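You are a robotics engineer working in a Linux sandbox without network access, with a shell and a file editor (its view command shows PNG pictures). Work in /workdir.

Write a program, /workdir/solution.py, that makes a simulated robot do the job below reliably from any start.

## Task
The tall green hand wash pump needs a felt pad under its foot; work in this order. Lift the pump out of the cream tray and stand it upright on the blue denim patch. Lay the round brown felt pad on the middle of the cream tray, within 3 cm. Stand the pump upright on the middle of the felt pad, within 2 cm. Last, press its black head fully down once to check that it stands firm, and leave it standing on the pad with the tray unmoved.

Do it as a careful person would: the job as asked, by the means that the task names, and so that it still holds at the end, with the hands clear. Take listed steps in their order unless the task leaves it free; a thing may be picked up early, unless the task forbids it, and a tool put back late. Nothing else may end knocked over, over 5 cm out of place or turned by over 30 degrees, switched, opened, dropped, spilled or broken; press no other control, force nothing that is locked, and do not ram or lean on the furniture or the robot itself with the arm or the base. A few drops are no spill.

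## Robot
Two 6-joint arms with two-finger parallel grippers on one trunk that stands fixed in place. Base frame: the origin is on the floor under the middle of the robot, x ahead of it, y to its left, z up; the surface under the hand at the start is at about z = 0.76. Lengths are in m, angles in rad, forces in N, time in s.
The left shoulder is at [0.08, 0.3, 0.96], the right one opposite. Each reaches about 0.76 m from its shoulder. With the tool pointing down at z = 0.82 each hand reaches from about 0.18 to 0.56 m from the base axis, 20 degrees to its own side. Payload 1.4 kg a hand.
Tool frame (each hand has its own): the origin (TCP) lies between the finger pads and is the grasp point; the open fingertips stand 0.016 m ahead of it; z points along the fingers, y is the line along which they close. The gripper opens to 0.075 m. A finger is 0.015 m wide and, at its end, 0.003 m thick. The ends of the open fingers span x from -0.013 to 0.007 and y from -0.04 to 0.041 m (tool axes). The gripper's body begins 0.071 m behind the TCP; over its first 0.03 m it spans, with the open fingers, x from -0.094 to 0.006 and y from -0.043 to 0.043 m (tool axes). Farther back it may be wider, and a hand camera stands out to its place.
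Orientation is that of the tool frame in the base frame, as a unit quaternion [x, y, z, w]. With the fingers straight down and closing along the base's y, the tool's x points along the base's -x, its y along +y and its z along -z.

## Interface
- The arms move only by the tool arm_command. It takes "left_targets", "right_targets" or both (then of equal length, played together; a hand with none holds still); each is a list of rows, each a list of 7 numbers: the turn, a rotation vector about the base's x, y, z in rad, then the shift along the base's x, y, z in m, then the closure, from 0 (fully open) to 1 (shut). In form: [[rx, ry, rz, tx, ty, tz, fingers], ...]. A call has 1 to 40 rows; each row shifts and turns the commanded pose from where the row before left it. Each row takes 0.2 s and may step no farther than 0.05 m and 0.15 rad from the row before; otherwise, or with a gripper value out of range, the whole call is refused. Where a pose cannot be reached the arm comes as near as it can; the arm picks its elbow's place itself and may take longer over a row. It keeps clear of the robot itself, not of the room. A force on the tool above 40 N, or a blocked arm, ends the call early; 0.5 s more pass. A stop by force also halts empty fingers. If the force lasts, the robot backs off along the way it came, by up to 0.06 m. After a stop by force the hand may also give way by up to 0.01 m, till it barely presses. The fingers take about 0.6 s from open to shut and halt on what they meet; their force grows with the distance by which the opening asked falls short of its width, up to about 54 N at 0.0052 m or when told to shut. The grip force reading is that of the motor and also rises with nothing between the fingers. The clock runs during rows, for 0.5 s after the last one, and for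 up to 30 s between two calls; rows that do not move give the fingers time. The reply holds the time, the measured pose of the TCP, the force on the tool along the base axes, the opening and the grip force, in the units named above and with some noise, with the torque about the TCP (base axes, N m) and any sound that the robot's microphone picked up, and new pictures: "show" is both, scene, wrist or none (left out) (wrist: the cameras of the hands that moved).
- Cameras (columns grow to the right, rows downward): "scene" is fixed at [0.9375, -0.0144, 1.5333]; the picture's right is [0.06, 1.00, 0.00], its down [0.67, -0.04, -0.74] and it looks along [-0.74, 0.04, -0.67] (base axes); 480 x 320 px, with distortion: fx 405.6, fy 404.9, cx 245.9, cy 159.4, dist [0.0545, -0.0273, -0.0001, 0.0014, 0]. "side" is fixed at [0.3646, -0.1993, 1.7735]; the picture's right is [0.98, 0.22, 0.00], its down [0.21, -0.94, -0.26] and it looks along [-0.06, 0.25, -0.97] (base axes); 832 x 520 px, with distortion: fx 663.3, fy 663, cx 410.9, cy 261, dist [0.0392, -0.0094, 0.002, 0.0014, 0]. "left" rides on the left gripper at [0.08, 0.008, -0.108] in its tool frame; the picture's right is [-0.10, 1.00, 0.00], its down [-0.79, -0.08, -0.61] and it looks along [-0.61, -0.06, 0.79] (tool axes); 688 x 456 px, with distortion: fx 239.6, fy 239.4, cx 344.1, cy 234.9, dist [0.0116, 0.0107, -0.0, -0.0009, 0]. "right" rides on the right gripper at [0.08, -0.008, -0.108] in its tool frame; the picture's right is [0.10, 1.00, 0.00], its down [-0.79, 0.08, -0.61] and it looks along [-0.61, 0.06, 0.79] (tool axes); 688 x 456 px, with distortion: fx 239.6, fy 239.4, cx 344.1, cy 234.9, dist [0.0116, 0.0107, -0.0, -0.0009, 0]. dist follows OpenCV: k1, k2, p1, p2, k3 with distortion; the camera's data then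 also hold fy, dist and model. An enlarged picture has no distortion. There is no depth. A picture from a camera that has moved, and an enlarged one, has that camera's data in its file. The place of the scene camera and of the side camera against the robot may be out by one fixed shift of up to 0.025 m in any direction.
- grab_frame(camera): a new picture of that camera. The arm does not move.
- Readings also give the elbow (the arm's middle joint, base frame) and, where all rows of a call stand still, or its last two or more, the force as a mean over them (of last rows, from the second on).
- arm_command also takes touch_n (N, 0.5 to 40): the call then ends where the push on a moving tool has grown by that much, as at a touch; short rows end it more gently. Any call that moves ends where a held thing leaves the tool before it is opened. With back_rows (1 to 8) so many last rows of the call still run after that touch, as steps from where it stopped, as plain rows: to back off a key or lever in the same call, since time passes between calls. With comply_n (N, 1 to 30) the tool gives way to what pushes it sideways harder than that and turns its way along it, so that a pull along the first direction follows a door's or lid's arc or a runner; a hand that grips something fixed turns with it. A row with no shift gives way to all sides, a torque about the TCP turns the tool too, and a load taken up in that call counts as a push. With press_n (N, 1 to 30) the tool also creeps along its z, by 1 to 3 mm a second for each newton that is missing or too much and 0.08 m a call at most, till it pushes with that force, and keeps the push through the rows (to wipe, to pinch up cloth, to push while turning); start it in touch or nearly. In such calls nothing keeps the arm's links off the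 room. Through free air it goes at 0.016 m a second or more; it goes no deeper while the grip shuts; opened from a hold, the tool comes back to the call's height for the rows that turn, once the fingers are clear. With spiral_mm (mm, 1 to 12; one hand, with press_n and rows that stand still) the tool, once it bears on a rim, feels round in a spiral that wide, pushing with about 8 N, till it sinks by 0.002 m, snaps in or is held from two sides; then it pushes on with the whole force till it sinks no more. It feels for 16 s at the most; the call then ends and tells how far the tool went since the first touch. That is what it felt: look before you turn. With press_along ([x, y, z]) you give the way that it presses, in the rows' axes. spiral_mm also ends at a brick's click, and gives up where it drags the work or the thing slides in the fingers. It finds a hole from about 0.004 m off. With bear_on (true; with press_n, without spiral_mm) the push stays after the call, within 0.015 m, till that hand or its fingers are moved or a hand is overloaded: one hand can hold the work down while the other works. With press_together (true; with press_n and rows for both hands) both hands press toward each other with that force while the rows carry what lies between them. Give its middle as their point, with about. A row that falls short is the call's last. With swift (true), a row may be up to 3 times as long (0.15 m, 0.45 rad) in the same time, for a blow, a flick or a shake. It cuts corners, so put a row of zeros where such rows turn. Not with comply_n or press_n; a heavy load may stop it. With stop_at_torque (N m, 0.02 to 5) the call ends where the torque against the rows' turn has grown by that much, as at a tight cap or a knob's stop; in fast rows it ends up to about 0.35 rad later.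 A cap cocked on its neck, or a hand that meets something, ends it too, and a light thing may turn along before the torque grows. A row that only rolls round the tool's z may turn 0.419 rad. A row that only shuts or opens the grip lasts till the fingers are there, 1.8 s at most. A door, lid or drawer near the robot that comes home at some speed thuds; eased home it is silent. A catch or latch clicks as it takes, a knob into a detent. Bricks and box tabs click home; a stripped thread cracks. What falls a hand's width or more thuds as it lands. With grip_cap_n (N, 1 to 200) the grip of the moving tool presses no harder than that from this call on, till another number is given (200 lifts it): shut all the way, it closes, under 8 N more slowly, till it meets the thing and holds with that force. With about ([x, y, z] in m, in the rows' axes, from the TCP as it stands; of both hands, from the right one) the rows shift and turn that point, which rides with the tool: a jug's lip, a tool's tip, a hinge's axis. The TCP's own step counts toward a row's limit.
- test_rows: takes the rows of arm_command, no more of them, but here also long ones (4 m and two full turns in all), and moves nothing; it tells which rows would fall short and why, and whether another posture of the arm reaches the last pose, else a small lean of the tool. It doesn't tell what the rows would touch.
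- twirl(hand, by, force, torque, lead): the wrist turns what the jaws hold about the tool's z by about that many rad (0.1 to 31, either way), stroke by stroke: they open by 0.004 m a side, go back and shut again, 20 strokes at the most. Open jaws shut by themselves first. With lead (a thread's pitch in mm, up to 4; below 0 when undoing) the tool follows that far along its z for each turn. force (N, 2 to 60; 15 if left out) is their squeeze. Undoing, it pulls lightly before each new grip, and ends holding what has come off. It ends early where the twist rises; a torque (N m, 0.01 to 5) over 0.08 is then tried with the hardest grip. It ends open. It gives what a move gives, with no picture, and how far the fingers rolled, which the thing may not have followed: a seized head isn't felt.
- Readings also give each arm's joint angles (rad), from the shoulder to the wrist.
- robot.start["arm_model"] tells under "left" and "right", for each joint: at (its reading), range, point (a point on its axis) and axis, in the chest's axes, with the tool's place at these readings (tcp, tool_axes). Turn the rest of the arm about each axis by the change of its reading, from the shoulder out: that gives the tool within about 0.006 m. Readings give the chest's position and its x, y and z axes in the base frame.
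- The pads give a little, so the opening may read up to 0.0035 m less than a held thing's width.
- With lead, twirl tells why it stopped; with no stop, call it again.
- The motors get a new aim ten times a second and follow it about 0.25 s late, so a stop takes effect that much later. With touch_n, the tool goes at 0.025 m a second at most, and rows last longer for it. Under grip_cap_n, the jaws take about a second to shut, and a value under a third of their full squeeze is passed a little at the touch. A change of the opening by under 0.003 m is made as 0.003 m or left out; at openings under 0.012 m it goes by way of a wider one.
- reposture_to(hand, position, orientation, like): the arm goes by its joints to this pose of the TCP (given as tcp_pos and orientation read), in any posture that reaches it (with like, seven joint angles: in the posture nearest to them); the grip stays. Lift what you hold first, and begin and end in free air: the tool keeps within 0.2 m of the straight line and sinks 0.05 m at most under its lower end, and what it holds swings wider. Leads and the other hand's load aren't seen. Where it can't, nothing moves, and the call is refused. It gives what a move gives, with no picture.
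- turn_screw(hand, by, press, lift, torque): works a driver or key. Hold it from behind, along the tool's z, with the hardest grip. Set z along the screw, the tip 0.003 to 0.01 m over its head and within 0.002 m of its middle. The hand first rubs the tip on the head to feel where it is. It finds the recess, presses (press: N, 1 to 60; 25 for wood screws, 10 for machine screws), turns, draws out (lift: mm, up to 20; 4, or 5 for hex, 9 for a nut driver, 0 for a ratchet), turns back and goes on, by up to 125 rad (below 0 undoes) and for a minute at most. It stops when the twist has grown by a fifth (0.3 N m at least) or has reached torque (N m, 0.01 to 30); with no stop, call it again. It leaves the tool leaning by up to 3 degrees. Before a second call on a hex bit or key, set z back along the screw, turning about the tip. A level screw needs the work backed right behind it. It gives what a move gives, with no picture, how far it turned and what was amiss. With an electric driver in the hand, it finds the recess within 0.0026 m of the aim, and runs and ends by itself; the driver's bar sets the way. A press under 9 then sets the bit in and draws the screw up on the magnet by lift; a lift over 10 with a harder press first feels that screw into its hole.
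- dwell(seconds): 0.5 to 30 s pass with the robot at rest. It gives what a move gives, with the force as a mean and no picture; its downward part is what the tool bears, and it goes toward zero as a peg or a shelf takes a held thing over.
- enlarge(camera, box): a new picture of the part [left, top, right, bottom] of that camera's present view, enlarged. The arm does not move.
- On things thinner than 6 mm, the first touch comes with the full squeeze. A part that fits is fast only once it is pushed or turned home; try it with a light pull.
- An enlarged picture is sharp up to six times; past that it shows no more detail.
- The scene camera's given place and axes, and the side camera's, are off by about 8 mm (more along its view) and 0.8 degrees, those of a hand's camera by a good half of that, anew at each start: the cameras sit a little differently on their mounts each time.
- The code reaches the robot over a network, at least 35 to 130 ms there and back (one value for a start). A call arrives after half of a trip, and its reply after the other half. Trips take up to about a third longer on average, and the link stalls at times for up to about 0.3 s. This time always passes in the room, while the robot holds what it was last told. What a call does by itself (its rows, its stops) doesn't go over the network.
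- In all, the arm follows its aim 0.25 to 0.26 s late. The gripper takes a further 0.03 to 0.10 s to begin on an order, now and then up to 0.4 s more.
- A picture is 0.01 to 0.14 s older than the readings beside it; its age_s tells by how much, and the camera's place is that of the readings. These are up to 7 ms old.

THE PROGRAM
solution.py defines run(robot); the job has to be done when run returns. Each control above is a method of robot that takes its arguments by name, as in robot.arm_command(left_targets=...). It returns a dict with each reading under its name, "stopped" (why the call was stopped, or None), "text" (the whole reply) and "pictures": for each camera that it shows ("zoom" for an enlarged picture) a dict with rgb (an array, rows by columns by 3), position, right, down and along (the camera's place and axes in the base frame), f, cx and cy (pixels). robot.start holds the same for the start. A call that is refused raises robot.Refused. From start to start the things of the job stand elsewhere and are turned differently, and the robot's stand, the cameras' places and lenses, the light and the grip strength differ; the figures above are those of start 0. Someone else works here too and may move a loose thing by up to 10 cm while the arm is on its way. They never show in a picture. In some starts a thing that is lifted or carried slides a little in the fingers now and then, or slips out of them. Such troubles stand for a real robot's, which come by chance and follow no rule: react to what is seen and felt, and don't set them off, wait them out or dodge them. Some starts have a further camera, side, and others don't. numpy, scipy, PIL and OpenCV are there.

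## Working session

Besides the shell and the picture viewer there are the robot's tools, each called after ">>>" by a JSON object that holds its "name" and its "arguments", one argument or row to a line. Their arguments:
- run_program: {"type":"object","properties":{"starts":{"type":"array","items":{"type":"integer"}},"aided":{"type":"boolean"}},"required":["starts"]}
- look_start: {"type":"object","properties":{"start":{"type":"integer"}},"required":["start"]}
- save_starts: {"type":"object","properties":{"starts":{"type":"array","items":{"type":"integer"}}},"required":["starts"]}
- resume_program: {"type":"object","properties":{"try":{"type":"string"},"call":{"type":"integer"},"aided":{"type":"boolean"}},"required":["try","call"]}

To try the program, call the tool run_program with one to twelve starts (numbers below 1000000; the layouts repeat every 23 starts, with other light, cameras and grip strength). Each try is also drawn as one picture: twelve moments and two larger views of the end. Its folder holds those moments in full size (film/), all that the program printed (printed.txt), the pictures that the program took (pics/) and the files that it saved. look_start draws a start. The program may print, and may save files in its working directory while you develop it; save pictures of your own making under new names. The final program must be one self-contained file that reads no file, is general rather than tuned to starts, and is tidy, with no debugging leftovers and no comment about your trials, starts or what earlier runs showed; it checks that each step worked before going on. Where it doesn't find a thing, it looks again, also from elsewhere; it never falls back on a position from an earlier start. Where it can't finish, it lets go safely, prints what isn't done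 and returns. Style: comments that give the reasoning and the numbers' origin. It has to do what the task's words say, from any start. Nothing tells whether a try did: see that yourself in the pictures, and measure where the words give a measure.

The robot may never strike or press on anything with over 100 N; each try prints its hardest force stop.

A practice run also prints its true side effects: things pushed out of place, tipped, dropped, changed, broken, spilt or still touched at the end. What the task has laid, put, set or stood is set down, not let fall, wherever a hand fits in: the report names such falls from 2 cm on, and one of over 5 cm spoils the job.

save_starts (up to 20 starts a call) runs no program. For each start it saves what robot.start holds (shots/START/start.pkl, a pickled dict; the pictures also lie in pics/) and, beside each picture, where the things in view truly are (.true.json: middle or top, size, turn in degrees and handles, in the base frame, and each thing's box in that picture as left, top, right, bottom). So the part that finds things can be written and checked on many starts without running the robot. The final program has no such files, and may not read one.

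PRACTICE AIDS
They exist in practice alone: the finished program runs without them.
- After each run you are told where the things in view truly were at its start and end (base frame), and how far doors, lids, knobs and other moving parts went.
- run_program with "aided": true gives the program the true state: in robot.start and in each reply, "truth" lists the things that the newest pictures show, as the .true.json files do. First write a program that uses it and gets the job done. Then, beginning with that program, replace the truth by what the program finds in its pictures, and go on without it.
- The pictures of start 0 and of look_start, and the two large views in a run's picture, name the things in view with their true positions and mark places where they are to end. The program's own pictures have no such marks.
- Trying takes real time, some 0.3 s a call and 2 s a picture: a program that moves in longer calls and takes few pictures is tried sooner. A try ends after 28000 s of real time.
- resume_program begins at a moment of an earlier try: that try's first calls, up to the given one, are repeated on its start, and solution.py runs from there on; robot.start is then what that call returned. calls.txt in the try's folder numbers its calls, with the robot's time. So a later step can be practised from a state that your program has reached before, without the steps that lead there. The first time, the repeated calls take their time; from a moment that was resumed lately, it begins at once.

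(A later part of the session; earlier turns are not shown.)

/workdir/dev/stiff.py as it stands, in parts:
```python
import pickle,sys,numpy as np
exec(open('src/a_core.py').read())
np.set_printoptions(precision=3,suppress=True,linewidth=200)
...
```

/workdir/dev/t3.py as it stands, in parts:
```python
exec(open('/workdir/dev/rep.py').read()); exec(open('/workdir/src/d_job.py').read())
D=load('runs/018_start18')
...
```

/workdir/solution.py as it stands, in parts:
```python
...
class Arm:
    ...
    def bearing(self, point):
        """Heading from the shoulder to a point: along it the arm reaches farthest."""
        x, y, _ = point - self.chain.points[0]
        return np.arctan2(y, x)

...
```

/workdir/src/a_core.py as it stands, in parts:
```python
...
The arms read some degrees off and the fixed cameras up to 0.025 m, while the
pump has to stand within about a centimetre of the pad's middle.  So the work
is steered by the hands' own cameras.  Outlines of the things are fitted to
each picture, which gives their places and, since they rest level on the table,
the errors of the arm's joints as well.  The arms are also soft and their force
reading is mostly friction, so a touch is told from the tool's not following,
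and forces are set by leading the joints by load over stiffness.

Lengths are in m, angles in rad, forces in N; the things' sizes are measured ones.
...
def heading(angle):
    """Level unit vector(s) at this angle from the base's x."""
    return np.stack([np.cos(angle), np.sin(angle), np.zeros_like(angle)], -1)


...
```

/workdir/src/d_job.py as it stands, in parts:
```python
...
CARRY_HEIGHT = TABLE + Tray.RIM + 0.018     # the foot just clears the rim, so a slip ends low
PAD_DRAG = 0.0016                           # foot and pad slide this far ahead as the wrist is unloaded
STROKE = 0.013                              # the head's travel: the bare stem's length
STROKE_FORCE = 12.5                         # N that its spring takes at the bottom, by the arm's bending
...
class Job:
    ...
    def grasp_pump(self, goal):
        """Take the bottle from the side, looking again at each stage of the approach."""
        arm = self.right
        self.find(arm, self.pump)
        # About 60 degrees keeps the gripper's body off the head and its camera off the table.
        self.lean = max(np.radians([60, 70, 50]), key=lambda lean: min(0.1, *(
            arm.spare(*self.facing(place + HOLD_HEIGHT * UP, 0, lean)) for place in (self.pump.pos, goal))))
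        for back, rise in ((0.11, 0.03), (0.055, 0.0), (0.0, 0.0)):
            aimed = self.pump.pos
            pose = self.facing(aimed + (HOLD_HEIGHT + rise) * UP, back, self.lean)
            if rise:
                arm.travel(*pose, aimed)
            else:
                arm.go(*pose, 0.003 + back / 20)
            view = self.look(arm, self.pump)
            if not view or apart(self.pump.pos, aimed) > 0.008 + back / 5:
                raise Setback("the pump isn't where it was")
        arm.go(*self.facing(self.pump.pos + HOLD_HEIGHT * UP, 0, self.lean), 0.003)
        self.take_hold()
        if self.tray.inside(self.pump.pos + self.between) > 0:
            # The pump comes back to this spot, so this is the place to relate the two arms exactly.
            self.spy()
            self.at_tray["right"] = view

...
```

```bash
cd /workdir && python3 dev/place.py 038 | head -11; for s in 102 104; do grep -B14 -m1 ">> Setback" runs/038_start$s/trace.txt | cut -c1-200; done
```

```text
measured miss, 1st           n=8 mean [0.1 1.8] sd [2.1 2.1] |.| 50/90/max [2.5 5.3 6.5]
measured miss, later         n=6 mean [0.3 2.1] sd [1.1 1.6] |.| 50/90/max [2.7 3.9 4.4]
true(before pad)-meas        n=14 mean [-0.7  0.5] sd [0.3 0.8] |.| 50/90/max [1.  1.4 2.5]
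pad shift                    n=14 mean [2.3 2.2] sd [1.4 1.4] |.| 50/90/max [2.8 6.2 6.4]
true-meas                    n=14 mean [-3.  -1.7] sd [1.3 1.4] |.| 50/90/max [3.2 6.3 6.5]
tilt held                    n=14 mean [0.2 0.3] sd [0.6 1. ] |.| 50/90/max [1.  1.4 2. ]
tilt meas                    n=14 mean [0.3 0.1] sd [0.3 0.4] |.| 50/90/max [0.5 0.8 1.4]
release shift                n=8 mean [0.3 0.2] sd [0.4 0.6] |.| 50/90/max [0.8 1.2 1.3]
final                        n=8 mean [-2.8 -0.2] sd [1.4 1. ] |.| 50/90/max [3.6 4.  4.1]
final-meas after             n=8 mean [-3.3 -1.8] sd [1.5 1.4] |.| 50/90/max [3.4 6.1 6.3]
attempts [0 8 5 1]
     locate Pad 1.00/32 [568.4 306.5 759.9] tilt [ 0. -0.] moved [88.4 26.5 -0.1] dtcp [1.1 0.  1.4] [-0.  -0.3  0.1]
     locate Tray 0.86/88 [532.5  98.1 760. ] tilt [-0. -0.] moved [-0.9 -2.2 -0. ] dtcp [ 0.7 -0.3  1.8] [-0.2 -0.2  0.1]
53 l grip 0.41 w 44.0 0.1 at [360.9 285.1 973.2]
== reach_pad
== roomiest
== tray_leans
   >> roomiest [25.  0.]
54 l mv [ 202.6   20.5 -127.5] at [561.4 304.8 850.2] err [-2.1 -0.8  4.4] [-0.2 -0.4 -0.1] F [-11.4  -1.    0. ] w 44.0
55 l mv [ 2.1  0.8 -4.4] at [561.3 305.6 844.7] err [-2.2  0.1 -1.1] [-0.1  0.3  0. ] F [-5.9 -0.5  0.3] w 44.0
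56 PIC left foot [ 526. -163.  764.] tilt [0. 0.]/0 pad [566 308 762] tray [535 100] denim [ 532 -168] 
     locate Pad 1.00/32 [570.9 308.3 760. ] tilt [ 0. -0.] moved [ 3.3  2.7 -0. ] dtcp [0.2 0.1 1.4] [ 0.  -0.1  0. ]
57 l mv [  5.3   2.5 -52.3] at [569.2 308.  794. ] err [ 2.4 -0.3  0.2] [ 0.1 -0.3  0.1] F [-0.6 -0.9  1.5] w 44.0
58 PIC left foot [ 526. -163.  764.] tilt [0. 0.]/0 pad [608 363 762] tray [535 100] denim [ 532 -168] 
     locate Pad 1.00/22 [615.  363.4 760. ] tilt [ 0. -0.] moved [44.1 55.1  0. ] dtcp [-0.6 -0.3 -0.7] [-0.2  0.2 -0.3]
   >> Setback: the pad isn't where it was.
51 PIC left foot [ 485.2 -217.   764. ] tilt [1. 0.]/0 pad [525 229 762] tray [485  50] denim [ 482 -218] 
     locate Pad 1.00/32 [534.8 240.1 759.9] tilt [ 0. -0.] moved [ 5.9 -1.6 -0.1] dtcp [-0.2  0.   2.3] [-0.  -0.4  0. ]
     locate Tray 0.94/97 [500.2  59.3 760.1] tilt [-0.  -0.1] moved [ 3.5 -2.   0. ] dtcp [-0.5 -0.2  2.1] [-0.1 -0.3  0. ]
52 l grip 0.41 w 44.1 0.1 at [409.6 256.6 972.2]
== reach_pad
== roomiest
== tray_leans
   >> roomiest [25.  0.]
53 l mv [ 120.2  -16.7 -126.5] at [529.3 238.9 847.6] err [-0.5 -1.   1.8] [-0.2 -0.3 -0.3] F [-5.4  0.6 -0.2] w 44.1
54 PIC left foot [ 485.2 -217.   764. ] tilt [1. 0.]/0 pad [525 229 762] tray [485  50] denim [ 482 -218] 
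     locate Pad 1.00/32 [535.5 234.6 760. ] tilt [ 0. -0.] moved [ 1.7 -4.8 -0. ] dtcp [-0.1 -0.   1.7] [-0.  -0.1 -0. ]
55 l mv [  2.2  -3.7 -55.5] at [531.8 235.1 794.6] err [ 0.3 -0.1  0.9] [ 0.   0.2 -0.1] F [0.1 0.2 1.5] w 44.1
56 PIC left foot [ 485.2 -217.   764. ] tilt [1. 0.]/0 pad [581 217 762] tray [485  50] denim [ 482 -218] 
     locate Pad 1.00/32 [593.5 220.6 760. ] tilt [ 0. -0.] moved [ 58.  -14.1   0. ] dtcp [-0.5  0.  -0.5] [-0.   0.1 -0.1]
   >> Setback: the pad isn't where it was.
```

```bash
cd /workdir && python3 - <<'E'
p='src/d_job.py'; s=open(p).read()
s=s.replace('''PAD_DRAG = 0.0016                           # foot and pad slide this far ahead as the wrist is unloaded
''','''PAD_DRAG = 0.002                            # foot and pad slide this far ahead as the wrist is unloaded
FOOT_BEYOND = 0.0008                        # a foot that is right over the pad shows this much farther off
''')
s=s.replace('''        arm = self.right
        for allowed in (0.0025''','''        arm, top = self.right, top + FOOT_BEYOND * heading(self.left.bearing(top))
        for allowed in (0.0025''')
open(p,'w').write(s)
p='src/a_core.py'; s=open(p).read()
s=s.replace('''pump has to stand within about a centimetre of the pad's middle.  So the work
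is steered by the hands' own cameras.  Outlines of the things are fitted to
each picture, which gives their places and, since they rest level on the table,
the errors of the arm's joints as well.  The arms are also soft and their force
reading is mostly friction, so a touch is told from the tool's not following,
and forces are set by leading the joints by load over stiffness.
''','''pump only stands on the small pad within about 0.006 m of its middle.  So the
work is steered by the hands' own cameras.  Outlines of the things are fitted to
each picture, which gives their places and, since they rest level on the table,
the errors of the arm's joints as well.  The arms are also soft and their force
reading is mostly friction, so a touch is told from the tool's not following,
and forces are set by leading the joints by load over stiffness.
''')
open(p,'w').write(s)
E
./build.sh; awk 'length>120' src/*.py; cd /tmp/imp && python3 -c "import runpy; runpy.run_path('/workdir/solution.py')"
```

```text
1434 lines
```

>>> {"name": "run_program", "arguments": {
  "starts": [109,110,111,112,113,114,115,116],
  "aided": true
}}

```text
start 109: the program ran to its end; ended at 210 s after 186 calls; force stops 0; side effects: none; picture: runs/039_start109/film.png
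truly, at the start (base frame, m): hand wash pump middle [0.435, 0.05, 0.84], turned 90.0 degrees; denim patch middle [0.432, -0.218, 0.763], its own corners [[0.519, -0.27, 0.763], [0.505, -0.153, 0.765], [0.348, -0.168, 0.763], [0.362, -0.285, 0.763]], 100% lying open; felt pad middle [0.381, 0.285, 0.762], turned 72.0 degrees; guest tray middle [0.435, 0.05, 0.777], turned 90.0 degrees; hand wash pump head middle [0.442, 0.05, 0.939], slid to -0.0 (shut 0.0, open 0.013); red wool cake middle [0.406, 0.4, 0.79], turned -90.0 degrees; sewing machine sew key middle [0.586, -0.398, 0.925], slid to -0.0 (shut 0.0, open 0.002); sewing machine needle bar middle [0.614, -0.398, 0.88], slid to 0.0003 (shut 0.0, open 0.015); sewing machine foot lifter middle [0.626, -0.353, 0.943], turned to 40.0 degrees (shut 0.0, open 40.0); sewing machine presser foot middle [0.628, -0.398, 0.852], slid to 0.016 (shut 0.0, open 0.016); wool winder crank middle [0.479, 0.56, 0.829], turned to 0.0 degrees (shut 0.0, open 180.0); wool winder spindle middle [0.536, 0.56, 0.873], turned to 0.0 degrees (shut 0.0, open 90.0); white bobbin middle [0.686, -0.22, 0.766], turned 90.0 degrees; blue thread spool middle [0.666, -0.14, 0.781], turned 90.0 degrees; sewing machine middle [0.626, -0.53, 0.899], turned -90.0 degrees; button press ram middle [0.701, 0.129, 0.937], slid to 0.0 (shut 0.0, open 0.076)
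truly, at the end (base frame, m): hand wash pump middle [0.44, 0.059, 0.844], turned 94.0 degrees; denim patch middle [0.432, -0.218, 0.763], its own corners [[0.519, -0.27, 0.763], [0.505, -0.153, 0.765], [0.348, -0.168, 0.763], [0.362, -0.285, 0.763]], 100% lying open; felt pad middle [0.44, 0.06, 0.766], turned 33.0 degrees; guest tray middle [0.435, 0.05, 0.777], turned 90.0 degrees; hand wash pump head middle [0.447, 0.06, 0.943], slid to -0.0 (shut 0.0, open 0.013); red wool cake middle [0.406, 0.4, 0.79], turned -90.0 degrees; button press lever middle [0.629, 0.098, 1.082], turned to 0.0 degrees (shut 0.0, open 66.0); brass thimble middle [0.626, -0.06, 0.771], turned 90.0 degrees; blue thread spool middle [0.666, -0.14, 0.781], turned 90.0 degrees; sewing machine foot lifter middle [0.626, -0.353, 0.943], turned to 40.0 degrees (shut 0.0, open 40.0); sewing machine sew key middle [0.586, -0.398, 0.925], slid to -0.0 (shut 0.0, open 0.002); button press ram middle [0.701, 0.129, 0.937], slid to 0.0 (shut 0.0, open 0.076)
truly, parts that move: hand wash pump head slides from 0 (shut) to 13 (open) mm: -0 at the start, -0 to 13 on the way, -0 at the end; sewing machine sew key slides from 0 (shut) to 2 (open) mm: -0 at the start, -0 to -0 on the way, -0 at the end; sewing machine needle bar slides from 0 (shut) to 15 (open) mm: 0.3 at the start, 0.3 to 0.3 on the way, 0.3 at the end; sewing machine foot lifter turns from 0 (shut) to 40 (open) degrees: 40 at the start, 40 to 40 on the way, 40 at the end; sewing machine presser foot slides from 0 (shut) to 16 (open) mm: 16 at the start, 16 to 16 on the way, 16 at the end; wool winder crank turns from 0 (shut) to 180 (open) degrees: 0 at the start, 0 to 0 on the way, 0 at the end; wool winder spindle turns from 0 (shut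) to 90 (open) degrees: 0 at the start, 0 to 0 on the way, 0 at the end; button press ram slides from 0 (shut) to 76 (open) mm: 0 at the start, 0 to 0 on the way, 0 at the end
Finished.
calls 186 pics 55 time 210.0

start 110: the program ran to its end; ended at 276 s after 229 calls; force stops 0; side effects: none; picture: runs/039_start110/film.png
truly, at the start (base frame, m): hand wash pump middle [0.485, 0.1, 0.84], turned 90.0 degrees; denim patch middle [0.482, -0.168, 0.763], its own corners [[0.569, -0.22, 0.763], [0.555, -0.103, 0.765], [0.398, -0.118, 0.763], [0.412, -0.235, 0.763]], 100% lying open; felt pad middle [0.556, 0.254, 0.762], turned -69.0 degrees; guest tray middle [0.485, 0.1, 0.777], turned 90.0 degrees; hand wash pump head middle [0.492, 0.1, 0.939], slid to -0.0 (shut 0.0, open 0.013); red wool cake middle [0.456, 0.45, 0.79], turned -90.0 degrees; sewing machine foot lifter middle [0.676, -0.303, 0.943], turned to 40.0 degrees (shut 0.0, open 40.0); sewing machine presser foot middle [0.678, -0.348, 0.852], slid to 0.016 (shut 0.0, open 0.016); wool winder crank middle [0.529, 0.61, 0.829], turned to 0.0 degrees (shut 0.0, open 180.0); sewing machine middle [0.676, -0.48, 0.899], turned -90.0 degrees; wool winder spindle middle [0.586, 0.61, 0.873], turned to 0.0 degrees (shut 0.0, open 90.0); button press lever middle [0.679, 0.148, 1.082], turned to 0.0 degrees (shut 0.0, open 66.0); button press ram middle [0.751, 0.179, 0.937], slid to 0.0 (shut 0.0, open 0.076); white bobbin middle [0.736, -0.17, 0.766], turned 90.0 degrees; sewing machine switch middle [0.618, -0.62, 0.85], turned to -7.0 degrees (shut -7.0, open 7.0); blue thread spool middle [0.716, -0.09, 0.781], turned 90.0 degrees
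truly, at the end (base frame, m): hand wash pump middle [0.498, 0.106, 0.844], turned 98.0 degrees; denim patch middle [0.482, -0.168, 0.763], its own corners [[0.569, -0.22, 0.763], [0.555, -0.103, 0.765], [0.398, -0.118, 0.763], [0.412, -0.235, 0.763]], 100% lying open; felt pad middle [0.497, 0.105, 0.766], turned -139.0 degrees; guest tray middle [0.485, 0.1, 0.777], turned 90.0 degrees; hand wash pump head middle [0.505, 0.107, 0.943], slid to -0.0 (shut 0.0, open 0.013); red wool cake middle [0.456, 0.45, 0.79], turned -90.0 degrees; brass thimble middle [0.676, -0.01, 0.771], turned 90.0 degrees; button press lever middle [0.679, 0.148, 1.082], turned to 0.0 degrees (shut 0.0, open 66.0); blue thread spool middle [0.716, -0.09, 0.781], turned 90.0 degrees; sewing machine foot lifter middle [0.676, -0.303, 0.943], turned to 40.0 degrees (shut 0.0, open 40.0); sewing machine sew key middle [0.636, -0.348, 0.925], slid to -0.0 (shut 0.0, open 0.002); button press ram middle [0.751, 0.179, 0.937], slid to 0.0 (shut 0.0, open 0.076)
truly, parts that move: hand wash pump head slides from 0 (shut) to 13 (open) mm: -0 at the start, -0 to 13 on the way, -0 at the end; sewing machine foot lifter turns from 0 (shut) to 40 (open) degrees: 40 at the start, 40 to 40 on the way, 40 at the end; sewing machine presser foot slides from 0 (shut) to 16 (open) mm: 16 at the start, 16 to 16 on the way, 16 at the end; wool winder crank turns from 0 (shut) to 180 (open) degrees: 0 at the start, 0 to 0 on the way, 0 at the end; wool winder spindle turns from 0 (shut) to 90 (open) degrees: 0 at the start, 0 to 0 on the way, 0 at the end; button press lever turns from 0 (shut) to 66 (open) degrees: 0 at the start, 0 to 0 on the way, 0 at the end; button press ram slides from 0 (shut) to 76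 (open) mm: 0 at the start, 0 to 0 on the way, 0 at the end; sewing machine switch turns from -7 (shut) to 7 (open) degrees: -7 at the start, -7 to -7 on the way, -7 at the end
Setback: the pad isn't where it was.
Setback: the pad isn't where it was.
Setback: the pad isn't where it was.
Setback: the pad isn't where it was.
Finished.
calls 229 pics 66 time 275.5

start 111: the program ran to its end; ended at 488 s after 316 calls; force stops 0; side effects: felt pad was let fall 4 cm into its place; picture: runs/039_start111/film.png
truly, at the start (base frame, m): hand wash pump middle [0.485, 0.1, 0.84], turned 90.0 degrees; denim patch middle [0.482, -0.168, 0.763], its own corners [[0.569, -0.22, 0.763], [0.555, -0.103, 0.765], [0.398, -0.118, 0.763], [0.412, -0.235, 0.763]], 100% lying open; felt pad middle [0.503, 0.332, 0.762], turned 138.0 degrees; guest tray middle [0.485, 0.1, 0.777], turned 90.0 degrees; hand wash pump head middle [0.492, 0.1, 0.939], slid to -0.0 (shut 0.0, open 0.013); red wool cake middle [0.456, 0.45, 0.79], turned -90.0 degrees; sewing machine foot lifter middle [0.676, -0.303, 0.943], turned to 40.0 degrees (shut 0.0, open 40.0); wool winder crank middle [0.529, 0.61, 0.829], turned to 0.0 degrees (shut 0.0, open 180.0); sewing machine middle [0.676, -0.48, 0.899], turned -90.0 degrees; wool winder spindle middle [0.586, 0.61, 0.873], turned to 0.0 degrees (shut 0.0, open 90.0); button press lever middle [0.679, 0.148, 1.082], turned to 0.0 degrees (shut 0.0, open 66.0); button press ram middle [0.751, 0.179, 0.937], slid to 0.0 (shut 0.0, open 0.076); white bobbin middle [0.736, -0.17, 0.766], turned 90.0 degrees; sewing machine switch middle [0.618, -0.62, 0.85], turned to -7.0 degrees (shut -7.0, open 7.0); blue thread spool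 middle [0.716, -0.09, 0.781], turned 90.0 degrees; bare steel bobbin middle [0.786, -0.21, 0.766], turned 90.0 degrees
truly, at the end (base frame, m): hand wash pump middle [0.481, -0.168, 0.84], turned 92.0 degrees; denim patch middle [0.482, -0.168, 0.763], its own corners [[0.569, -0.22, 0.763], [0.555, -0.103, 0.765], [0.398, -0.118, 0.763], [0.412, -0.235, 0.763]], 100% lying open; felt pad middle [0.442, 0.154, 0.766], turned -130.0 degrees; guest tray middle [0.485, 0.1, 0.777], turned 90.0 degrees; hand wash pump head middle [0.489, -0.167, 0.939], slid to -0.0 (shut 0.0, open 0.013); sewing machine sew key middle [0.636, -0.348, 0.925], slid to -0.0 (shut 0.0, open 0.002); sewing machine foot lifter middle [0.676, -0.303, 0.943], turned to 40.0 degrees (shut 0.0, open 40.0); sewing machine needle bar middle [0.664, -0.348, 0.88], slid to 0.0003 (shut 0.0, open 0.015); sewing machine presser foot middle [0.678, -0.348, 0.852], slid to 0.016 (shut 0.0, open 0.016); blue thread spool middle [0.716, -0.09, 0.781], turned 90.0 degrees; brass thimble middle [0.676, -0.01, 0.771], turned 90.0 degrees; white bobbin middle [0.736, -0.17, 0.766], turned 90.0 degrees; button press lever middle [0.679, 0.148, 1.082], turned to 0.0 degrees (shut 0.0, open 66.0); sewing machine middle [0.676, -0.48, 0.899], turned -90.0 degrees; bare steel bobbin middle [0.786, -0.21, 0.766], turned 90.0 degrees; white thread spool middle [0.676, -0.49, 1.049], turned 90.0 degrees
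truly, parts that move: hand wash pump head slides from 0 (shut) to 13 (open) mm: -0 at the start, -0 to -0 on the way, -0 at the end; sewing machine foot lifter turns from 0 (shut) to 40 (open) degrees: 40 at the start, 40 to 40 on the way, 40 at the end; wool winder crank turns from 0 (shut) to 180 (open) degrees: 0 at the start, 0 to 0 on the way, 0 at the end; wool winder spindle turns from 0 (shut) to 90 (open) degrees: 0 at the start, 0 to 0 on the way, 0 at the end; button press lever turns from 0 (shut) to 66 (open) degrees: 0 at the start, 0 to 0 on the way, 0 at the end; button press ram slides from 0 (shut) to 76 (open) mm: 0 at the start, 0 to 0 on the way, 0 at the end; sewing machine switch turns from -7 (shut) to 7 (open) degrees: -7 at the start, -7 to -7 on the way, -7 at the end; bobbin winder switch turns from -7 (shut) to 7 (open) degrees: -7 at the start, -7 to -7 on the way, -7 at the end
Setback: the right arm was stopped: stopped in row 9 (right hand): the held thing left the tool; the commanded pose is now the measured one.
Setback: the left arm was stopped: stopped in row 19 (left hand): the held thing left the tool; the commanded pose is now the measured one.
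Setback: can't see the pad and the tray.
Setback: can't see the pad and the tray.
Setback: can't see the pad and the tray.
Setback: can't see the pad and the tray.
Setback: can't see the pad and the tray.
Setback: can't see the pad and the tray.
Setback: can't see the pad and the tray.
Setback: can't see the pad and the tray.
Setback: something is in the left hand's way.
Setback: something is in the left hand's way.
Setback: something is in the left hand's way.
Not done: lay the pad on the middle of the tray; stand the pump on the middle of the pad; press the pump's head fully down; leave the pump on the pad with the tray unmoved.
calls 316 pics 120 time 487.6

start 112: the program ran to its end; ended at 292 s after 276 calls; force stops 0; side effects: none; picture: runs/039_start112/film.png
truly, at the start (base frame, m): hand wash pump middle [0.485, 0.05, 0.84], turned 90.0 degrees; denim patch middle [0.482, -0.218, 0.763], its own corners [[0.569, -0.27, 0.763], [0.555, -0.153, 0.765], [0.398, -0.168, 0.763], [0.412, -0.285, 0.763]], 100% lying open; felt pad middle [0.422, 0.261, 0.762], turned -99.0 degrees; guest tray middle [0.485, 0.05, 0.777], turned 90.0 degrees; hand wash pump head middle [0.492, 0.05, 0.939], slid to -0.0 (shut 0.0, open 0.013); red wool cake middle [0.456, 0.4, 0.79], turned -90.0 degrees; sewing machine sew key middle [0.636, -0.398, 0.925], slid to -0.0 (shut 0.0, open 0.002); sewing machine foot lifter middle [0.676, -0.353, 0.943], turned to 40.0 degrees (shut 0.0, open 40.0); sewing machine presser foot middle [0.678, -0.398, 0.852], slid to 0.016 (shut 0.0, open 0.016); wool winder crank middle [0.529, 0.56, 0.829], turned to 0.0 degrees (shut 0.0, open 180.0); wool winder spindle middle [0.586, 0.56, 0.873], turned to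 0.0 degrees (shut 0.0, open 90.0); white bobbin middle [0.736, -0.22, 0.766], turned 90.0 degrees; blue thread spool middle [0.716, -0.14, 0.781], turned 90.0 degrees; sewing machine middle [0.676, -0.53, 0.899], turned -90.0 degrees; brass thimble middle [0.676, -0.06, 0.771], turned 90.0 degrees; button press lever middle [0.679, 0.098, 1.082], turned to 0.0 degrees (shut 0.0, open 66.0)
truly, at the end (base frame, m): hand wash pump middle [0.482, 0.062, 0.844], turned 122.0 degrees; denim patch middle [0.482, -0.218, 0.763], its own corners [[0.569, -0.27, 0.763], [0.555, -0.153, 0.765], [0.398, -0.168, 0.763], [0.412, -0.285, 0.763]], 100% lying open; felt pad middle [0.477, 0.057, 0.766], turned -132.0 degrees; guest tray middle [0.486, 0.05, 0.777], turned 90.0 degrees; hand wash pump head middle [0.488, 0.066, 0.943], slid to -0.0 (shut 0.0, open 0.013); red wool cake middle [0.456, 0.4, 0.79], turned -90.0 degrees; button press lever middle [0.679, 0.098, 1.082], turned to 0.0 degrees (shut 0.0, open 66.0); brass thimble middle [0.676, -0.06, 0.771], turned 90.0 degrees; blue thread spool middle [0.716, -0.14, 0.781], turned 90.0 degrees; button press ram middle [0.751, 0.129, 0.937], slid to 0.0 (shut 0.0, open 0.076); sewing machine foot lifter middle [0.676, -0.353, 0.943], turned to 40.0 degrees (shut 0.0, open 40.0)
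truly, parts that move: hand wash pump head slides from 0 (shut) to 13 (open) mm: -0 at the start, -0 to 13 on the way, -0 at the end; sewing machine sew key slides from 0 (shut) to 2 (open) mm: -0 at the start, -0 to -0 on the way, -0 at the end; sewing machine foot lifter turns from 0 (shut) to 40 (open) degrees: 40 at the start, 40 to 40 on the way, 40 at the end; sewing machine presser foot slides from 0 (shut) to 16 (open) mm: 16 at the start, 16 to 16 on the way, 16 at the end; wool winder crank turns from 0 (shut) to 180 (open) degrees: 0 at the start, 0 to 0 on the way, 0 at the end; wool winder spindle turns from 0 (shut) to 90 (open) degrees: 0 at the start, 0 to 0 on the way, 0 at the end; button press lever turns from 0 (shut) to 66 (open) degrees: 0 at the start, 0 to 0 on the way, 0 at the end; sewing machine switch turns from -7 (shut) to 7 (open) degrees: -7 at the start, -7 to -7 on the way, -7 at the end
Setback: the right arm was stopped: stopped in row 7 (right hand): the held thing left the tool; the commanded pose is now the measured one.
Setback: the right arm was stopped: stopped in row 6 (right hand): the held thing left the tool; the commanded pose is now the measured one.
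Setback: the right arm was stopped: stopped in row 9 (right hand): the held thing left the tool; the commanded pose is now the measured one.
Finished.
calls 276 pics 71 time 291.3

start 113: the program ran to its end; ended at 200 s after 179 calls; force stops 0; side effects: none; picture: runs/039_start113/film.png
truly, at the start (base frame, m): hand wash pump middle [0.535, 0.05, 0.84], turned 90.0 degrees; denim patch middle [0.532, -0.218, 0.763], its own corners [[0.619, -0.27, 0.763], [0.605, -0.153, 0.765], [0.448, -0.168, 0.763], [0.462, -0.285, 0.763]], 100% lying open; felt pad middle [0.495, 0.248, 0.762], turned -22.0 degrees; guest tray middle [0.535, 0.05, 0.777], turned 90.0 degrees; hand wash pump head middle [0.542, 0.05, 0.939], slid to -0.0 (shut 0.0, open 0.013); red wool cake middle [0.506, 0.4, 0.79], turned -90.0 degrees; sewing machine sew key middle [0.686, -0.398, 0.925], slid to -0.0 (shut 0.0, open 0.002); wool winder crank middle [0.579, 0.56, 0.829], turned to 0.0 degrees (shut 0.0, open 180.0); sewing machine foot lifter middle [0.726, -0.353, 0.943], turned to 40.0 degrees (shut 0.0, open 40.0); sewing machine presser foot middle [0.728, -0.398, 0.852], slid to 0.016 (shut 0.0, open 0.016); wool winder spindle middle [0.636, 0.56, 0.873], turned to 0.0 degrees (shut 0.0, open 90.0); white bobbin middle [0.786, -0.22, 0.766], turned 90.0 degrees; blue thread spool middle [0.766, -0.14, 0.781], turned 90.0 degrees; sewing machine middle [0.726, -0.53, 0.899], turned -90.0 degrees; brass thimble middle [0.726, -0.06, 0.771], turned 90.0 degrees; button press lever middle [0.729, 0.098, 1.082], turned to 0.0 degrees (shut 0.0, open 66.0)
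truly, at the end (base frame, m): hand wash pump middle [0.526, 0.049, 0.844], turned 90.0 degrees; denim patch middle [0.532, -0.218, 0.763], its own corners [[0.619, -0.27, 0.763], [0.605, -0.153, 0.765], [0.448, -0.168, 0.763], [0.462, -0.285, 0.763]], 100% lying open; felt pad middle [0.525, 0.05, 0.766], turned -44.0 degrees; guest tray middle [0.535, 0.05, 0.777], turned 90.0 degrees; hand wash pump head middle [0.533, 0.049, 0.943], slid to -0.0 (shut 0.0, open 0.013); red wool cake middle [0.506, 0.4, 0.79], turned -90.0 degrees; button press lever middle [0.729, 0.098, 1.082], turned to 0.0 degrees (shut 0.0, open 66.0); brass thimble middle [0.726, -0.06, 0.771], turned 90.0 degrees; button press ram middle [0.801, 0.129, 0.937], slid to 0.0 (shut 0.0, open 0.076); blue thread spool middle [0.766, -0.14, 0.781], turned 90.0 degrees
truly, parts that move: hand wash pump head slides from 0 (shut) to 13 (open) mm: -0 at the start, -0 to 13 on the way, -0 at the end; sewing machine sew key slides from 0 (shut) to 2 (open) mm: -0 at the start, -0 to -0 on the way, -0 at the end; wool winder crank turns from 0 (shut) to 180 (open) degrees: 0 at the start, 0 to 0 on the way, 0 at the end; sewing machine foot lifter turns from 0 (shut) to 40 (open) degrees: 40 at the start, 40 to 40 on the way, 40 at the end; sewing machine presser foot slides from 0 (shut) to 16 (open) mm: 16 at the start, 16 to 16 on the way, 16 at the end; wool winder spindle turns from 0 (shut) to 90 (open) degrees: 0 at the start, 0 to 0 on the way, 0 at the end; button press lever turns from 0 (shut) to 66 (open) degrees: 0 at the start, 0 to 0 on the way, 0 at the end; button press ram slides from 0 (shut) to 76 (open) mm: 0 at the start, 0 to 0 on the way, 0 at the end
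Finished.
calls 179 pics 54 time 199.5

start 114: the program ran to its end; ended at 224 s after 200 calls; force stops 0; side effects: none; picture: runs/039_start114/film.png
truly, at the start (base frame, m): hand wash pump middle [0.485, 0.0, 0.84], turned 90.0 degrees; denim patch middle [0.482, -0.268, 0.763], its own corners [[0.569, -0.32, 0.763], [0.555, -0.203, 0.765], [0.398, -0.218, 0.763], [0.412, -0.335, 0.763]], 100% lying open; felt pad middle [0.555, 0.179, 0.762], turned -127.0 degrees; guest tray middle [0.485, 0.0, 0.777], turned 90.0 degrees; hand wash pump head middle [0.492, 0.0, 0.939], slid to -0.0 (shut 0.0, open 0.013); red wool cake middle [0.456, 0.35, 0.79], turned -90.0 degrees; wool winder crank middle [0.529, 0.51, 0.829], turned to 0.0 degrees (shut 0.0, open 180.0); wool winder spindle middle [0.586, 0.51, 0.873], turned to 0.0 degrees (shut 0.0, open 90.0); sewing machine sew key middle [0.636, -0.448, 0.925], slid to -0.0 (shut 0.0, open 0.002); sewing machine foot lifter middle [0.676, -0.403, 0.943], turned to 40.0 degrees (shut 0.0, open 40.0); sewing machine needle bar middle [0.664, -0.448, 0.88], slid to 0.0003 (shut 0.0, open 0.015); sewing machine presser foot middle [0.678, -0.448, 0.852], slid to 0.016 (shut 0.0, open 0.016); blue thread spool middle [0.716, -0.19, 0.781], turned 90.0 degrees; brass thimble middle [0.676, -0.11, 0.771], turned 90.0 degrees; white bobbin middle [0.736, -0.27, 0.766], turned 90.0 degrees; bare steel bobbin middle [0.786, -0.31, 0.766], turned 90.0 degrees
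truly, at the end (base frame, m): hand wash pump middle [0.488, 0.012, 0.844], turned 91.0 degrees; denim patch middle [0.482, -0.268, 0.763], its own corners [[0.569, -0.32, 0.763], [0.555, -0.203, 0.765], [0.398, -0.218, 0.763], [0.412, -0.335, 0.763]], 100% lying open; felt pad middle [0.486, 0.01, 0.766], turned -147.0 degrees; guest tray middle [0.485, 0.0, 0.777], turned 90.0 degrees; hand wash pump head middle [0.495, 0.012, 0.943], slid to -0.0 (shut 0.0, open 0.013); red wool cake middle [0.456, 0.35, 0.79], turned -90.0 degrees; button press lever middle [0.679, 0.048, 1.082], turned to 0.0 degrees (shut 0.0, open 66.0); brass thimble middle [0.676, -0.11, 0.771], turned 90.0 degrees; button press ram middle [0.751, 0.079, 0.937], slid to 0.0 (shut 0.0, open 0.076); blue thread spool middle [0.716, -0.19, 0.781], turned 90.0 degrees
truly, parts that move: hand wash pump head slides from 0 (shut) to 13 (open) mm: -0 at the start, -0 to 13 on the way, -0 at the end; wool winder crank turns from 0 (shut) to 180 (open) degrees: 0 at the start, 0 to 0 on the way, 0 at the end; wool winder spindle turns from 0 (shut) to 90 (open) degrees: 0 at the start, 0 to 0 on the way, 0 at the end; sewing machine sew key slides from 0 (shut) to 2 (open) mm: -0 at the start, -0 to -0 on the way, -0 at the end; sewing machine foot lifter turns from 0 (shut) to 40 (open) degrees: 40 at the start, 40 to 40 on the way, 40 at the end; sewing machine needle bar slides from 0 (shut) to 15 (open) mm: 0.3 at the start, 0.3 to 0.3 on the way, 0.3 at the end; sewing machine presser foot slides from 0 (shut) to 16 (open) mm: 16 at the start, 16 to 16 on the way, 16 at the end; button press lever turns from 0 (shut) to 66 (open) degrees: 0 at the start, 0 to 0 on the way, 0 at the end
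Finished.
calls 200 pics 55 time 223.3

start 115: the program ran to its end; ended at 211 s after 193 calls; force stops 0; side effects: none; picture: runs/039_start115/film.png
truly, at the start (base frame, m): hand wash pump middle [0.435, 0.05, 0.84], turned 90.0 degrees; denim patch middle [0.432, -0.218, 0.763], its own corners [[0.519, -0.27, 0.763], [0.505, -0.153, 0.765], [0.348, -0.168, 0.763], [0.362, -0.285, 0.763]], 100% lying open; felt pad middle [0.432, 0.267, 0.762], turned -151.0 degrees; guest tray middle [0.435, 0.05, 0.777], turned 90.0 degrees; hand wash pump head middle [0.442, 0.05, 0.939], slid to -0.0 (shut 0.0, open 0.013); red wool cake middle [0.406, 0.4, 0.79], turned -90.0 degrees; sewing machine sew key middle [0.586, -0.398, 0.925], slid to -0.0 (shut 0.0, open 0.002); sewing machine foot lifter middle [0.626, -0.353, 0.943], turned to 40.0 degrees (shut 0.0, open 40.0); wool winder crank middle [0.479, 0.56, 0.829], turned to 0.0 degrees (shut 0.0, open 180.0); wool winder spindle middle [0.536, 0.56, 0.873], turned to 0.0 degrees (shut 0.0, open 90.0); white bobbin middle [0.686, -0.22, 0.766], turned 90.0 degrees; blue thread spool middle [0.666, -0.14, 0.781], turned 90.0 degrees; sewing machine middle [0.626, -0.53, 0.899], turned -90.0 degrees; button press ram middle [0.701, 0.129, 0.937], slid to 0.0 (shut 0.0, open 0.076); brass thimble middle [0.626, -0.06, 0.771], turned 90.0 degrees; bare steel bobbin middle [0.736, -0.26, 0.766], turned 90.0 degrees
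truly, at the end (base frame, m): hand wash pump middle [0.439, 0.06, 0.844], turned 124.0 degrees; denim patch middle [0.432, -0.218, 0.763], its own corners [[0.519, -0.27, 0.763], [0.505, -0.153, 0.765], [0.348, -0.168, 0.763], [0.362, -0.285, 0.763]], 100% lying open; felt pad middle [0.441, 0.058, 0.766], turned 167.0 degrees; guest tray middle [0.435, 0.05, 0.777], turned 90.0 degrees; hand wash pump head middle [0.444, 0.064, 0.943], slid to -0.0 (shut 0.0, open 0.013); red wool cake middle [0.406, 0.4, 0.79], turned -90.0 degrees; button press lever middle [0.629, 0.098, 1.082], turned to 0.0 degrees (shut 0.0, open 66.0); brass thimble middle [0.626, -0.06, 0.771], turned 90.0 degrees; blue thread spool middle [0.666, -0.14, 0.781], turned 90.0 degrees; sewing machine foot lifter middle [0.626, -0.353, 0.943], turned to 40.0 degrees (shut 0.0, open 40.0); button press ram middle [0.701, 0.129, 0.937], slid to 0.0 (shut 0.0, open 0.076); sewing machine sew key middle [0.586, -0.398, 0.925], slid to -0.0 (shut 0.0, open 0.002)
truly, parts that move: hand wash pump head slides from 0 (shut) to 13 (open) mm: -0 at the start, -0 to 13 on the way, -0 at the end; sewing machine sew key slides from 0 (shut) to 2 (open) mm: -0 at the start, -0 to -0 on the way, -0 at the end; sewing machine foot lifter turns from 0 (shut) to 40 (open) degrees: 40 at the start, 40 to 40 on the way, 40 at the end; wool winder crank turns from 0 (shut) to 180 (open) degrees: 0 at the start, 0 to 0 on the way, 0 at the end; wool winder spindle turns from 0 (shut) to 90 (open) degrees: 0 at the start, 0 to 0 on the way, 0 at the end; button press ram slides from 0 (shut) to 76 (open) mm: 0 at the start, 0 to 0 on the way, 0 at the end; button press lever turns from 0 (shut) to 66 (open) degrees: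 0 at the start, 0 to 0 on the way, 0 at the end; bobbin winder switch turns from -7 (shut) to 7 (open) degrees: -7 at the start, -7 to -7 on the way, -7 at the end
Setback: the right arm was stopped: stopped in row 8 (right hand): the held thing left the tool; the commanded pose is now the measured one.
Finished.
calls 193 pics 59 time 210.8

start 116: the program ran to its end; ended at 269 s after 233 calls; force stops 0; side effects: none; picture: runs/039_start116/film.png
truly, at the start (base frame, m): hand wash pump middle [0.535, 0.05, 0.84], turned 90.0 degrees; denim patch middle [0.532, -0.218, 0.763], its own corners [[0.619, -0.27, 0.763], [0.605, -0.153, 0.765], [0.448, -0.168, 0.763], [0.462, -0.285, 0.763]], 100% lying open; felt pad middle [0.481, 0.289, 0.762], turned -124.0 degrees; guest tray middle [0.535, 0.05, 0.777], turned 90.0 degrees; hand wash pump head middle [0.542, 0.05, 0.939], slid to -0.0 (shut 0.0, open 0.013); red wool cake middle [0.506, 0.4, 0.79], turned -90.0 degrees; sewing machine sew key middle [0.686, -0.398, 0.925], slid to -0.0 (shut 0.0, open 0.002); wool winder crank middle [0.579, 0.56, 0.829], turned to 0.0 degrees (shut 0.0, open 180.0); sewing machine needle bar middle [0.714, -0.398, 0.88], slid to 0.0003 (shut 0.0, open 0.015); sewing machine foot lifter middle [0.726, -0.353, 0.943], turned to 40.0 degrees (shut 0.0, open 40.0); sewing machine presser foot middle [0.728, -0.398, 0.852], slid to 0.016 (shut 0.0, open 0.016); wool winder spindle middle [0.636, 0.56, 0.873], turned to 0.0 degrees (shut 0.0, open 90.0); sewing machine middle [0.726, -0.53, 0.899], turned -90.0 degrees; blue thread spool middle [0.766, -0.14, 0.781], turned 90.0 degrees; brass thimble middle [0.726, -0.06, 0.771], turned 90.0 degrees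; button press lever middle [0.729, 0.098, 1.082], turned to 0.0 degrees (shut 0.0, open 66.0)
truly, at the end (base frame, m): hand wash pump middle [0.536, 0.052, 0.844], turned 107.0 degrees; denim patch middle [0.532, -0.218, 0.763], its own corners [[0.619, -0.27, 0.763], [0.605, -0.153, 0.765], [0.448, -0.168, 0.763], [0.462, -0.285, 0.763]], 100% lying open; felt pad middle [0.536, 0.053, 0.766], turned -138.0 degrees; guest tray middle [0.535, 0.05, 0.777], turned 90.0 degrees; hand wash pump head middle [0.542, 0.054, 0.943], slid to -0.0 (shut 0.0, open 0.013); red wool cake middle [0.506, 0.4, 0.79], turned -90.0 degrees; button press lever middle [0.729, 0.098, 1.082], turned to 0.0 degrees (shut 0.0, open 66.0); brass thimble middle [0.726, -0.06, 0.771], turned 90.0 degrees; blue thread spool middle [0.766, -0.14, 0.781], turned 90.0 degrees; button press ram middle [0.801, 0.129, 0.937], slid to 0.0 (shut 0.0, open 0.076)
truly, parts that move: hand wash pump head slides from 0 (shut) to 13 (open) mm: -0 at the start, -0 to 13 on the way, -0 at the end; sewing machine sew key slides from 0 (shut) to 2 (open) mm: -0 at the start, -0 to -0 on the way, -0 at the end; wool winder crank turns from 0 (shut) to 180 (open) degrees: 0 at the start, 0 to 0 on the way, 0 at the end; sewing machine needle bar slides from 0 (shut) to 15 (open) mm: 0.3 at the start, 0.3 to 0.3 on the way, 0.3 at the end; sewing machine foot lifter turns from 0 (shut) to 40 (open) degrees: 40 at the start, 40 to 40 on the way, 40 at the end; sewing machine presser foot slides from 0 (shut) to 16 (open) mm: 16 at the start, 16 to 16 on the way, 16 at the end; wool winder spindle turns from 0 (shut) to 90 (open) degrees: 0 at the start, 0 to 0 on the way, 0 at the end; button press lever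 turns from 0 (shut) to 66 (open) degrees: 0 at the start, 0 to 0 on the way, 0 at the end
Setback: the pad isn't where it was.
Setback: the right arm was stopped: stopped in row 7 (right hand): the held thing left the tool; the commanded pose is now the measured one.
Finished.
calls 233 pics 64 time 268.2
```

```bash
cd /workdir && awk '/held thing left the tool/ && /left hand/ {f=1} f' runs/039_start111/trace.txt | grep -v "^==" | cut -c1-170 | sed 's/foot.*pad /pad /; s/tilt \[[^]]*\] moved/moved/; s/denim.*//' | head -44; echo ...; grep -B7 -m1 "left hand's way" runs/039_start111/trace.txt | cut -c1-170; echo; echo 110; grep -E "PIC left|locate Pad|Setback|roomiest \[" runs/039_start110/trace.txt | sed 's/foot.*pad /pad /; s/tilt \[[^]]*\] moved/moved/; s/denim.*//; s/dtcp.*//' | sed -n 8,46p
```

```text
   !! STOPPED stopped in row 19 (left hand): the held thing left the tool; the commanded pose is now the measured one
   >> Setback: the left arm was stopped: stopped in row 19 (left hand): the held thing left the tool; the commanded pose is now the measured one.
91 l mv [ 0.  0. 60.] at [491.  103.3 882.6] err [-0.5  0.9 -4. ] [ 0.   0.2 -0. ] F [ 1.7 -0.6 -1.7] w 0.0
92 l grip 0.00 w 74.9 0.0 at [490.2 103.3 884.3]
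93 l mv [-97.2 220.1  85.7] at [395.  325.9 972.5] err [2.  2.5 2.5] [ 0.1 -0.5  0.5] F [ 3.6 -1.   0.7] w 74.9
94 PIC left pad [442 154 766] tray [485 100] 
     locate Pad NOT FOUND moved [0. 0. 0.] dtcp [0. 0. 0.] [0. 0. 0.]
     locate Tray 0.95/82 [489.3  98.4 759.9] moved [-1.9 -1.7  0. ] dtcp [-0.3 -0.1 -0.9] [-0.   0.1  0. ]
95 l mv [-51.6  -5.9  -1.6] at [343.7 318.9 970.1] err [ 0.6 -1.   0.1] [-0.1 -0.3 -0.2] F [3.  1.1 1.8] w 74.9
96 PIC left pad [442 154 766] tray [485 100] 
     locate Pad NOT FOUND moved [0. 0. 0.] dtcp [0. 0. 0.] [0. 0. 0.]
     locate Tray 0.94/98 [487.3  96.5 759.9] moved [-2.  -1.9 -0. ] dtcp [-0.  -0.1 -0.1] [-0.1  0.1  0. ]
97 l mv [  -9.7 -181.8   -0. ] at [333.4 137.1 968.1] err [-0.5  0.1 -1.9] [ 0.2  0.7 -0. ] F [-1.4  2.1 -2.5] w 74.9
98 PIC left pad [442 154 766] tray [485 100] 
     locate Pad NOT FOUND moved [0. 0. 0.] dtcp [0. 0. 0.] [0. 0. 0.]
     locate Tray 1.00/103 [487.7  96.2 759.9] moved [ 0.4 -0.3  0.1] dtcp [ 0.   1.3 -1.9] [0.6 0.1 0.2]
99 l mv [-23.2 149.7   3.8] at [308.7 287.4 971.5] err [-1.5 -0.7  1.5] [ 0.2 -0.4  0.2] F [ 2.4 -1.7  0.4] w 74.9
100 PIC left pad [442 154 766] tray [485 100] 
     locate Pad NOT FOUND moved [0. 0. 0.] dtcp [0. 0. 0.] [0. 0. 0.]
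     locate Tray 0.93/96 [489.3  99.9 759.9] moved [ 1.6  3.7 -0. ] dtcp [ 1.2 -0.7  1.3] [-0.2 -0.3  0.1]
101 l mv [  28.8 -308.2   -2.8] at [337.7 -21.4 971.7] err [-1.   0.1  1.7] [ 0.   0.3 -0. ] F [-3.8  5.2 -2. ] w 74.9
102 PIC left pad [442 154 766] tray [485 100] 
     locate Pad NOT FOUND moved [0. 0. 0.] dtcp [0. 0. 0.] [0. 0. 0.]
     locate Tray 1.00/51 [489.4  94.2 759.9] moved [ 0.1 -5.7 -0. ] dtcp [-0.3  1.2 -1.2] [0.4 0.1 0. ]
103 l mv [ 98.  140.3  -0.5] at [434.9 118.7 969.8] err [-0.4 -1.4 -0.2] [-0.5 -0.1 -0.5] F [-3.6  1.1 -2. ] w 74.9
104 PIC left pad [442 154 766] tray [485 100] 
     locate Pad NOT FOUND moved [0. 0. 0.] dtcp [0. 0. 0.] [0. 0. 0.]
     locate Tray 0.88/90 [488.6 101.  759.9] moved [-0.8  6.8  0. ] dtcp [ 1.1 -0.5 -0.9] [ 0.2 -0.2  0.3]
105 l mv [-92.9 201.7   1.1] at [344.6 321.3 969.5] err [ 1.5  1.3 -0.5] [ 0.4 -0.   0.6] F [ 1.4 -1.   2.1] w 74.9
106 PIC left pad [442 154 766] tray [485 100] 
     locate Pad NOT FOUND moved [0. 0. 0.] dtcp [0. 0. 0.] [0. 0. 0.]
     locate Tray 0.94/98 [493.1 100.8 759.9] moved [ 4.5 -0.2 -0. ] dtcp [ 0.9 -1.5  1.3] [-0.5 -0.2  0.3]
107 l mv [ -11.6 -182.7   -0.8] at [333.8 136.4 967.4] err [-0.1 -0.5 -2.6] [ 0.1  0.4 -0. ] F [-1.4  2.2 -1.3] w 74.9
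108 PIC left pad [442 154 766] tray [485 100] 
     locate Pad NOT FOUND moved [0. 0. 0.] dtcp [0. 0. 0.] [0. 0. 0.]
     locate Tray 1.00/103 [489.5  97.2 759.9] moved [-3.6 -3.6  0. ] dtcp [ 0.4  1.4 -1.2] [0.5 0.  0. ]
109 l mv [-24.  150.3   3.9] at [312.6 288.7 971.6] err [2.4 0.6 1.6] [-0.  -0.4 -0. ] F [ 2.6 -0.3  1.9] w 74.9
110 PIC left pad [442 154 766] tray [485 100] 
     locate Pad NOT FOUND moved [0. 0. 0.] dtcp [0. 0. 0.] [0. 0. 0.]
     locate Tray 0.96/99 [493.  102.3 759.9] moved [ 3.5  5.2 -0. ] dtcp [ 0.9 -0.6  1. ] [-0.2 -0.3  0. ]
111 l mv [  25.2 -309.7   -2.6] at [334.5 -22.3 971.1] err [-4.2 -0.8  1.1] [0.3 0.2 0. ] F [-3.4  4.  -1.7] w 74.9
112 PIC left pad [442 154 766] tray [485 100] 
     locate Pad NOT FOUND moved [0. 0. 0.] dtcp [0. 0. 0.] [0. 0. 0.]
     locate Tray 1.00/51 [487.9  94.9 759.9] moved [-5.1 -7.5 -0. ] dtcp [-0.3  1.1 -0.9] [ 0.4  0.  -0. ]
...
278 PIC left foot [ 480.2 -168.8  764. ] tilt [1. 1.]/1 pad [442 154 766] tray [485 100] denim [ 482 -168] 
     locate Pad NOT FOUND moved [0. 0. 0.] dtcp [0. 0. 0.] [0. 0. 0.]
     locate Tray 0.76/68 [ 597.5 -339.5  760.3] tilt [0.4 0. ] moved [ 100.6 -441.5    0.1] dtcp [ -2.6   4.1 -21.5] [2.5 2.6 0. ]
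279 l mv [ 0.  0. 39.] at [336.8 -18.2 981.2] err [ 0.5  0.8 -3.8] [ 0.5  0.7 -0.2] F [ 0.2  0.4 -2.5] w 74.9
280 l mv [ 144.8 -183.4  -11.2] at [383.6 -83.3 925.9] err [-98.1 118.4 -44.1] [-3.7 -3.3  0.1] F [-1.7  2.7 -0.7] w 74.9
281 l mv [  98.1 -118.4   44.1] at [380.8 -80.4 914. ] err [-100.9  121.2  -56. ] [-2.  -1.6  0.2] F [-0.1  0.6  1.8] w 74.9
282 l mv [-44.   62.1  67.3] at [331.8 -15.2 968.6] err [ -5.1   3.1 -12.6] [ 1.8  1.6 -0.1] F [ 3.6 -4.8  1.3] w 74.9
   >> Setback: something is in the left hand's way.

110
   >> roomiest [25. 80.]
48 PIC left pad [556 254 762] tray [485 100] 
     locate Pad 1.00/32 [555.2 263.6 760. ] moved [ 0.7 -7.2  0. ] 
50 PIC left pad [556 254 762] tray [485 100] 
     locate Pad NOT FOUND moved [0. 0. 0.] 
   >> Setback: the pad isn't where it was.
54 PIC left pad [556 254 762] tray [485 100] 
     locate Pad 1.00/32 [559.3 265.8 760. ] moved [ 4.1  2.2 -0. ] 
   >> roomiest [25. 80.]
57 PIC left pad [556 254 762] tray [485 100] 
     locate Pad 1.00/32 [555.3 263.7 760. ] moved [ 0.9 -4.1  0. ] 
59 PIC left pad [556 254 762] tray [485 100] 
     locate Pad NOT FOUND moved [0. 0. 0.] 
   >> Setback: the pad isn't where it was.
63 PIC left pad [556 254 762] tray [485 100] 
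     locate Pad 1.00/32 [560.6 265.6 760. ] moved [ 5.3  1.8 -0. ] 
   >> roomiest [25. 60.]
67 PIC left pad [556 254 762] tray [485 100] 
     locate Pad 1.00/32 [554.9 260.8 760. ] moved [-0.2 -6.3  0. ] 
69 PIC left pad [556 254 762] tray [485 100] 
     locate Pad NOT FOUND moved [0. 0. 0.] 
   >> Setback: the pad isn't where it was.
73 PIC left pad [556 254 762] tray [485 100] 
     locate Pad 1.00/32 [559.8 265.9 760. ] moved [ 4.9  5.1 -0. ] 
   >> roomiest [25. 80.]
76 PIC left pad [556 254 762] tray [485 100] 
     locate Pad 0.97/31 [555.1 264.4 760. ] moved [ 0.  -2.4  0. ] 
78 PIC left pad [556 254 762] tray [485 100] 
     locate Pad NOT FOUND moved [0. 0. 0.] 
   >> Setback: the pad isn't where it was.
82 PIC left pad [556 254 762] tray [485 100] 
     locate Pad 1.00/32 [562.  265.8 760. ] moved [ 6.9  1.4 -0. ] 
   >> roomiest [25. 60.]
86 PIC left pad [556 254 762] tray [485 100] 
     locate Pad 1.00/32 [555.1 261.  760. ] moved [-0.6 -5.7  0. ] 
88 PIC left pad [556 254 762] tray [485 100] 
     locate Pad 0.56/18 [555.1 261.2 760. ] moved [-0.   0.3  0. ] 
100 PIC left pad [496 109 803] tray [485 100] 
120 PIC left pad [495 104 766] tray [485 100] 
```

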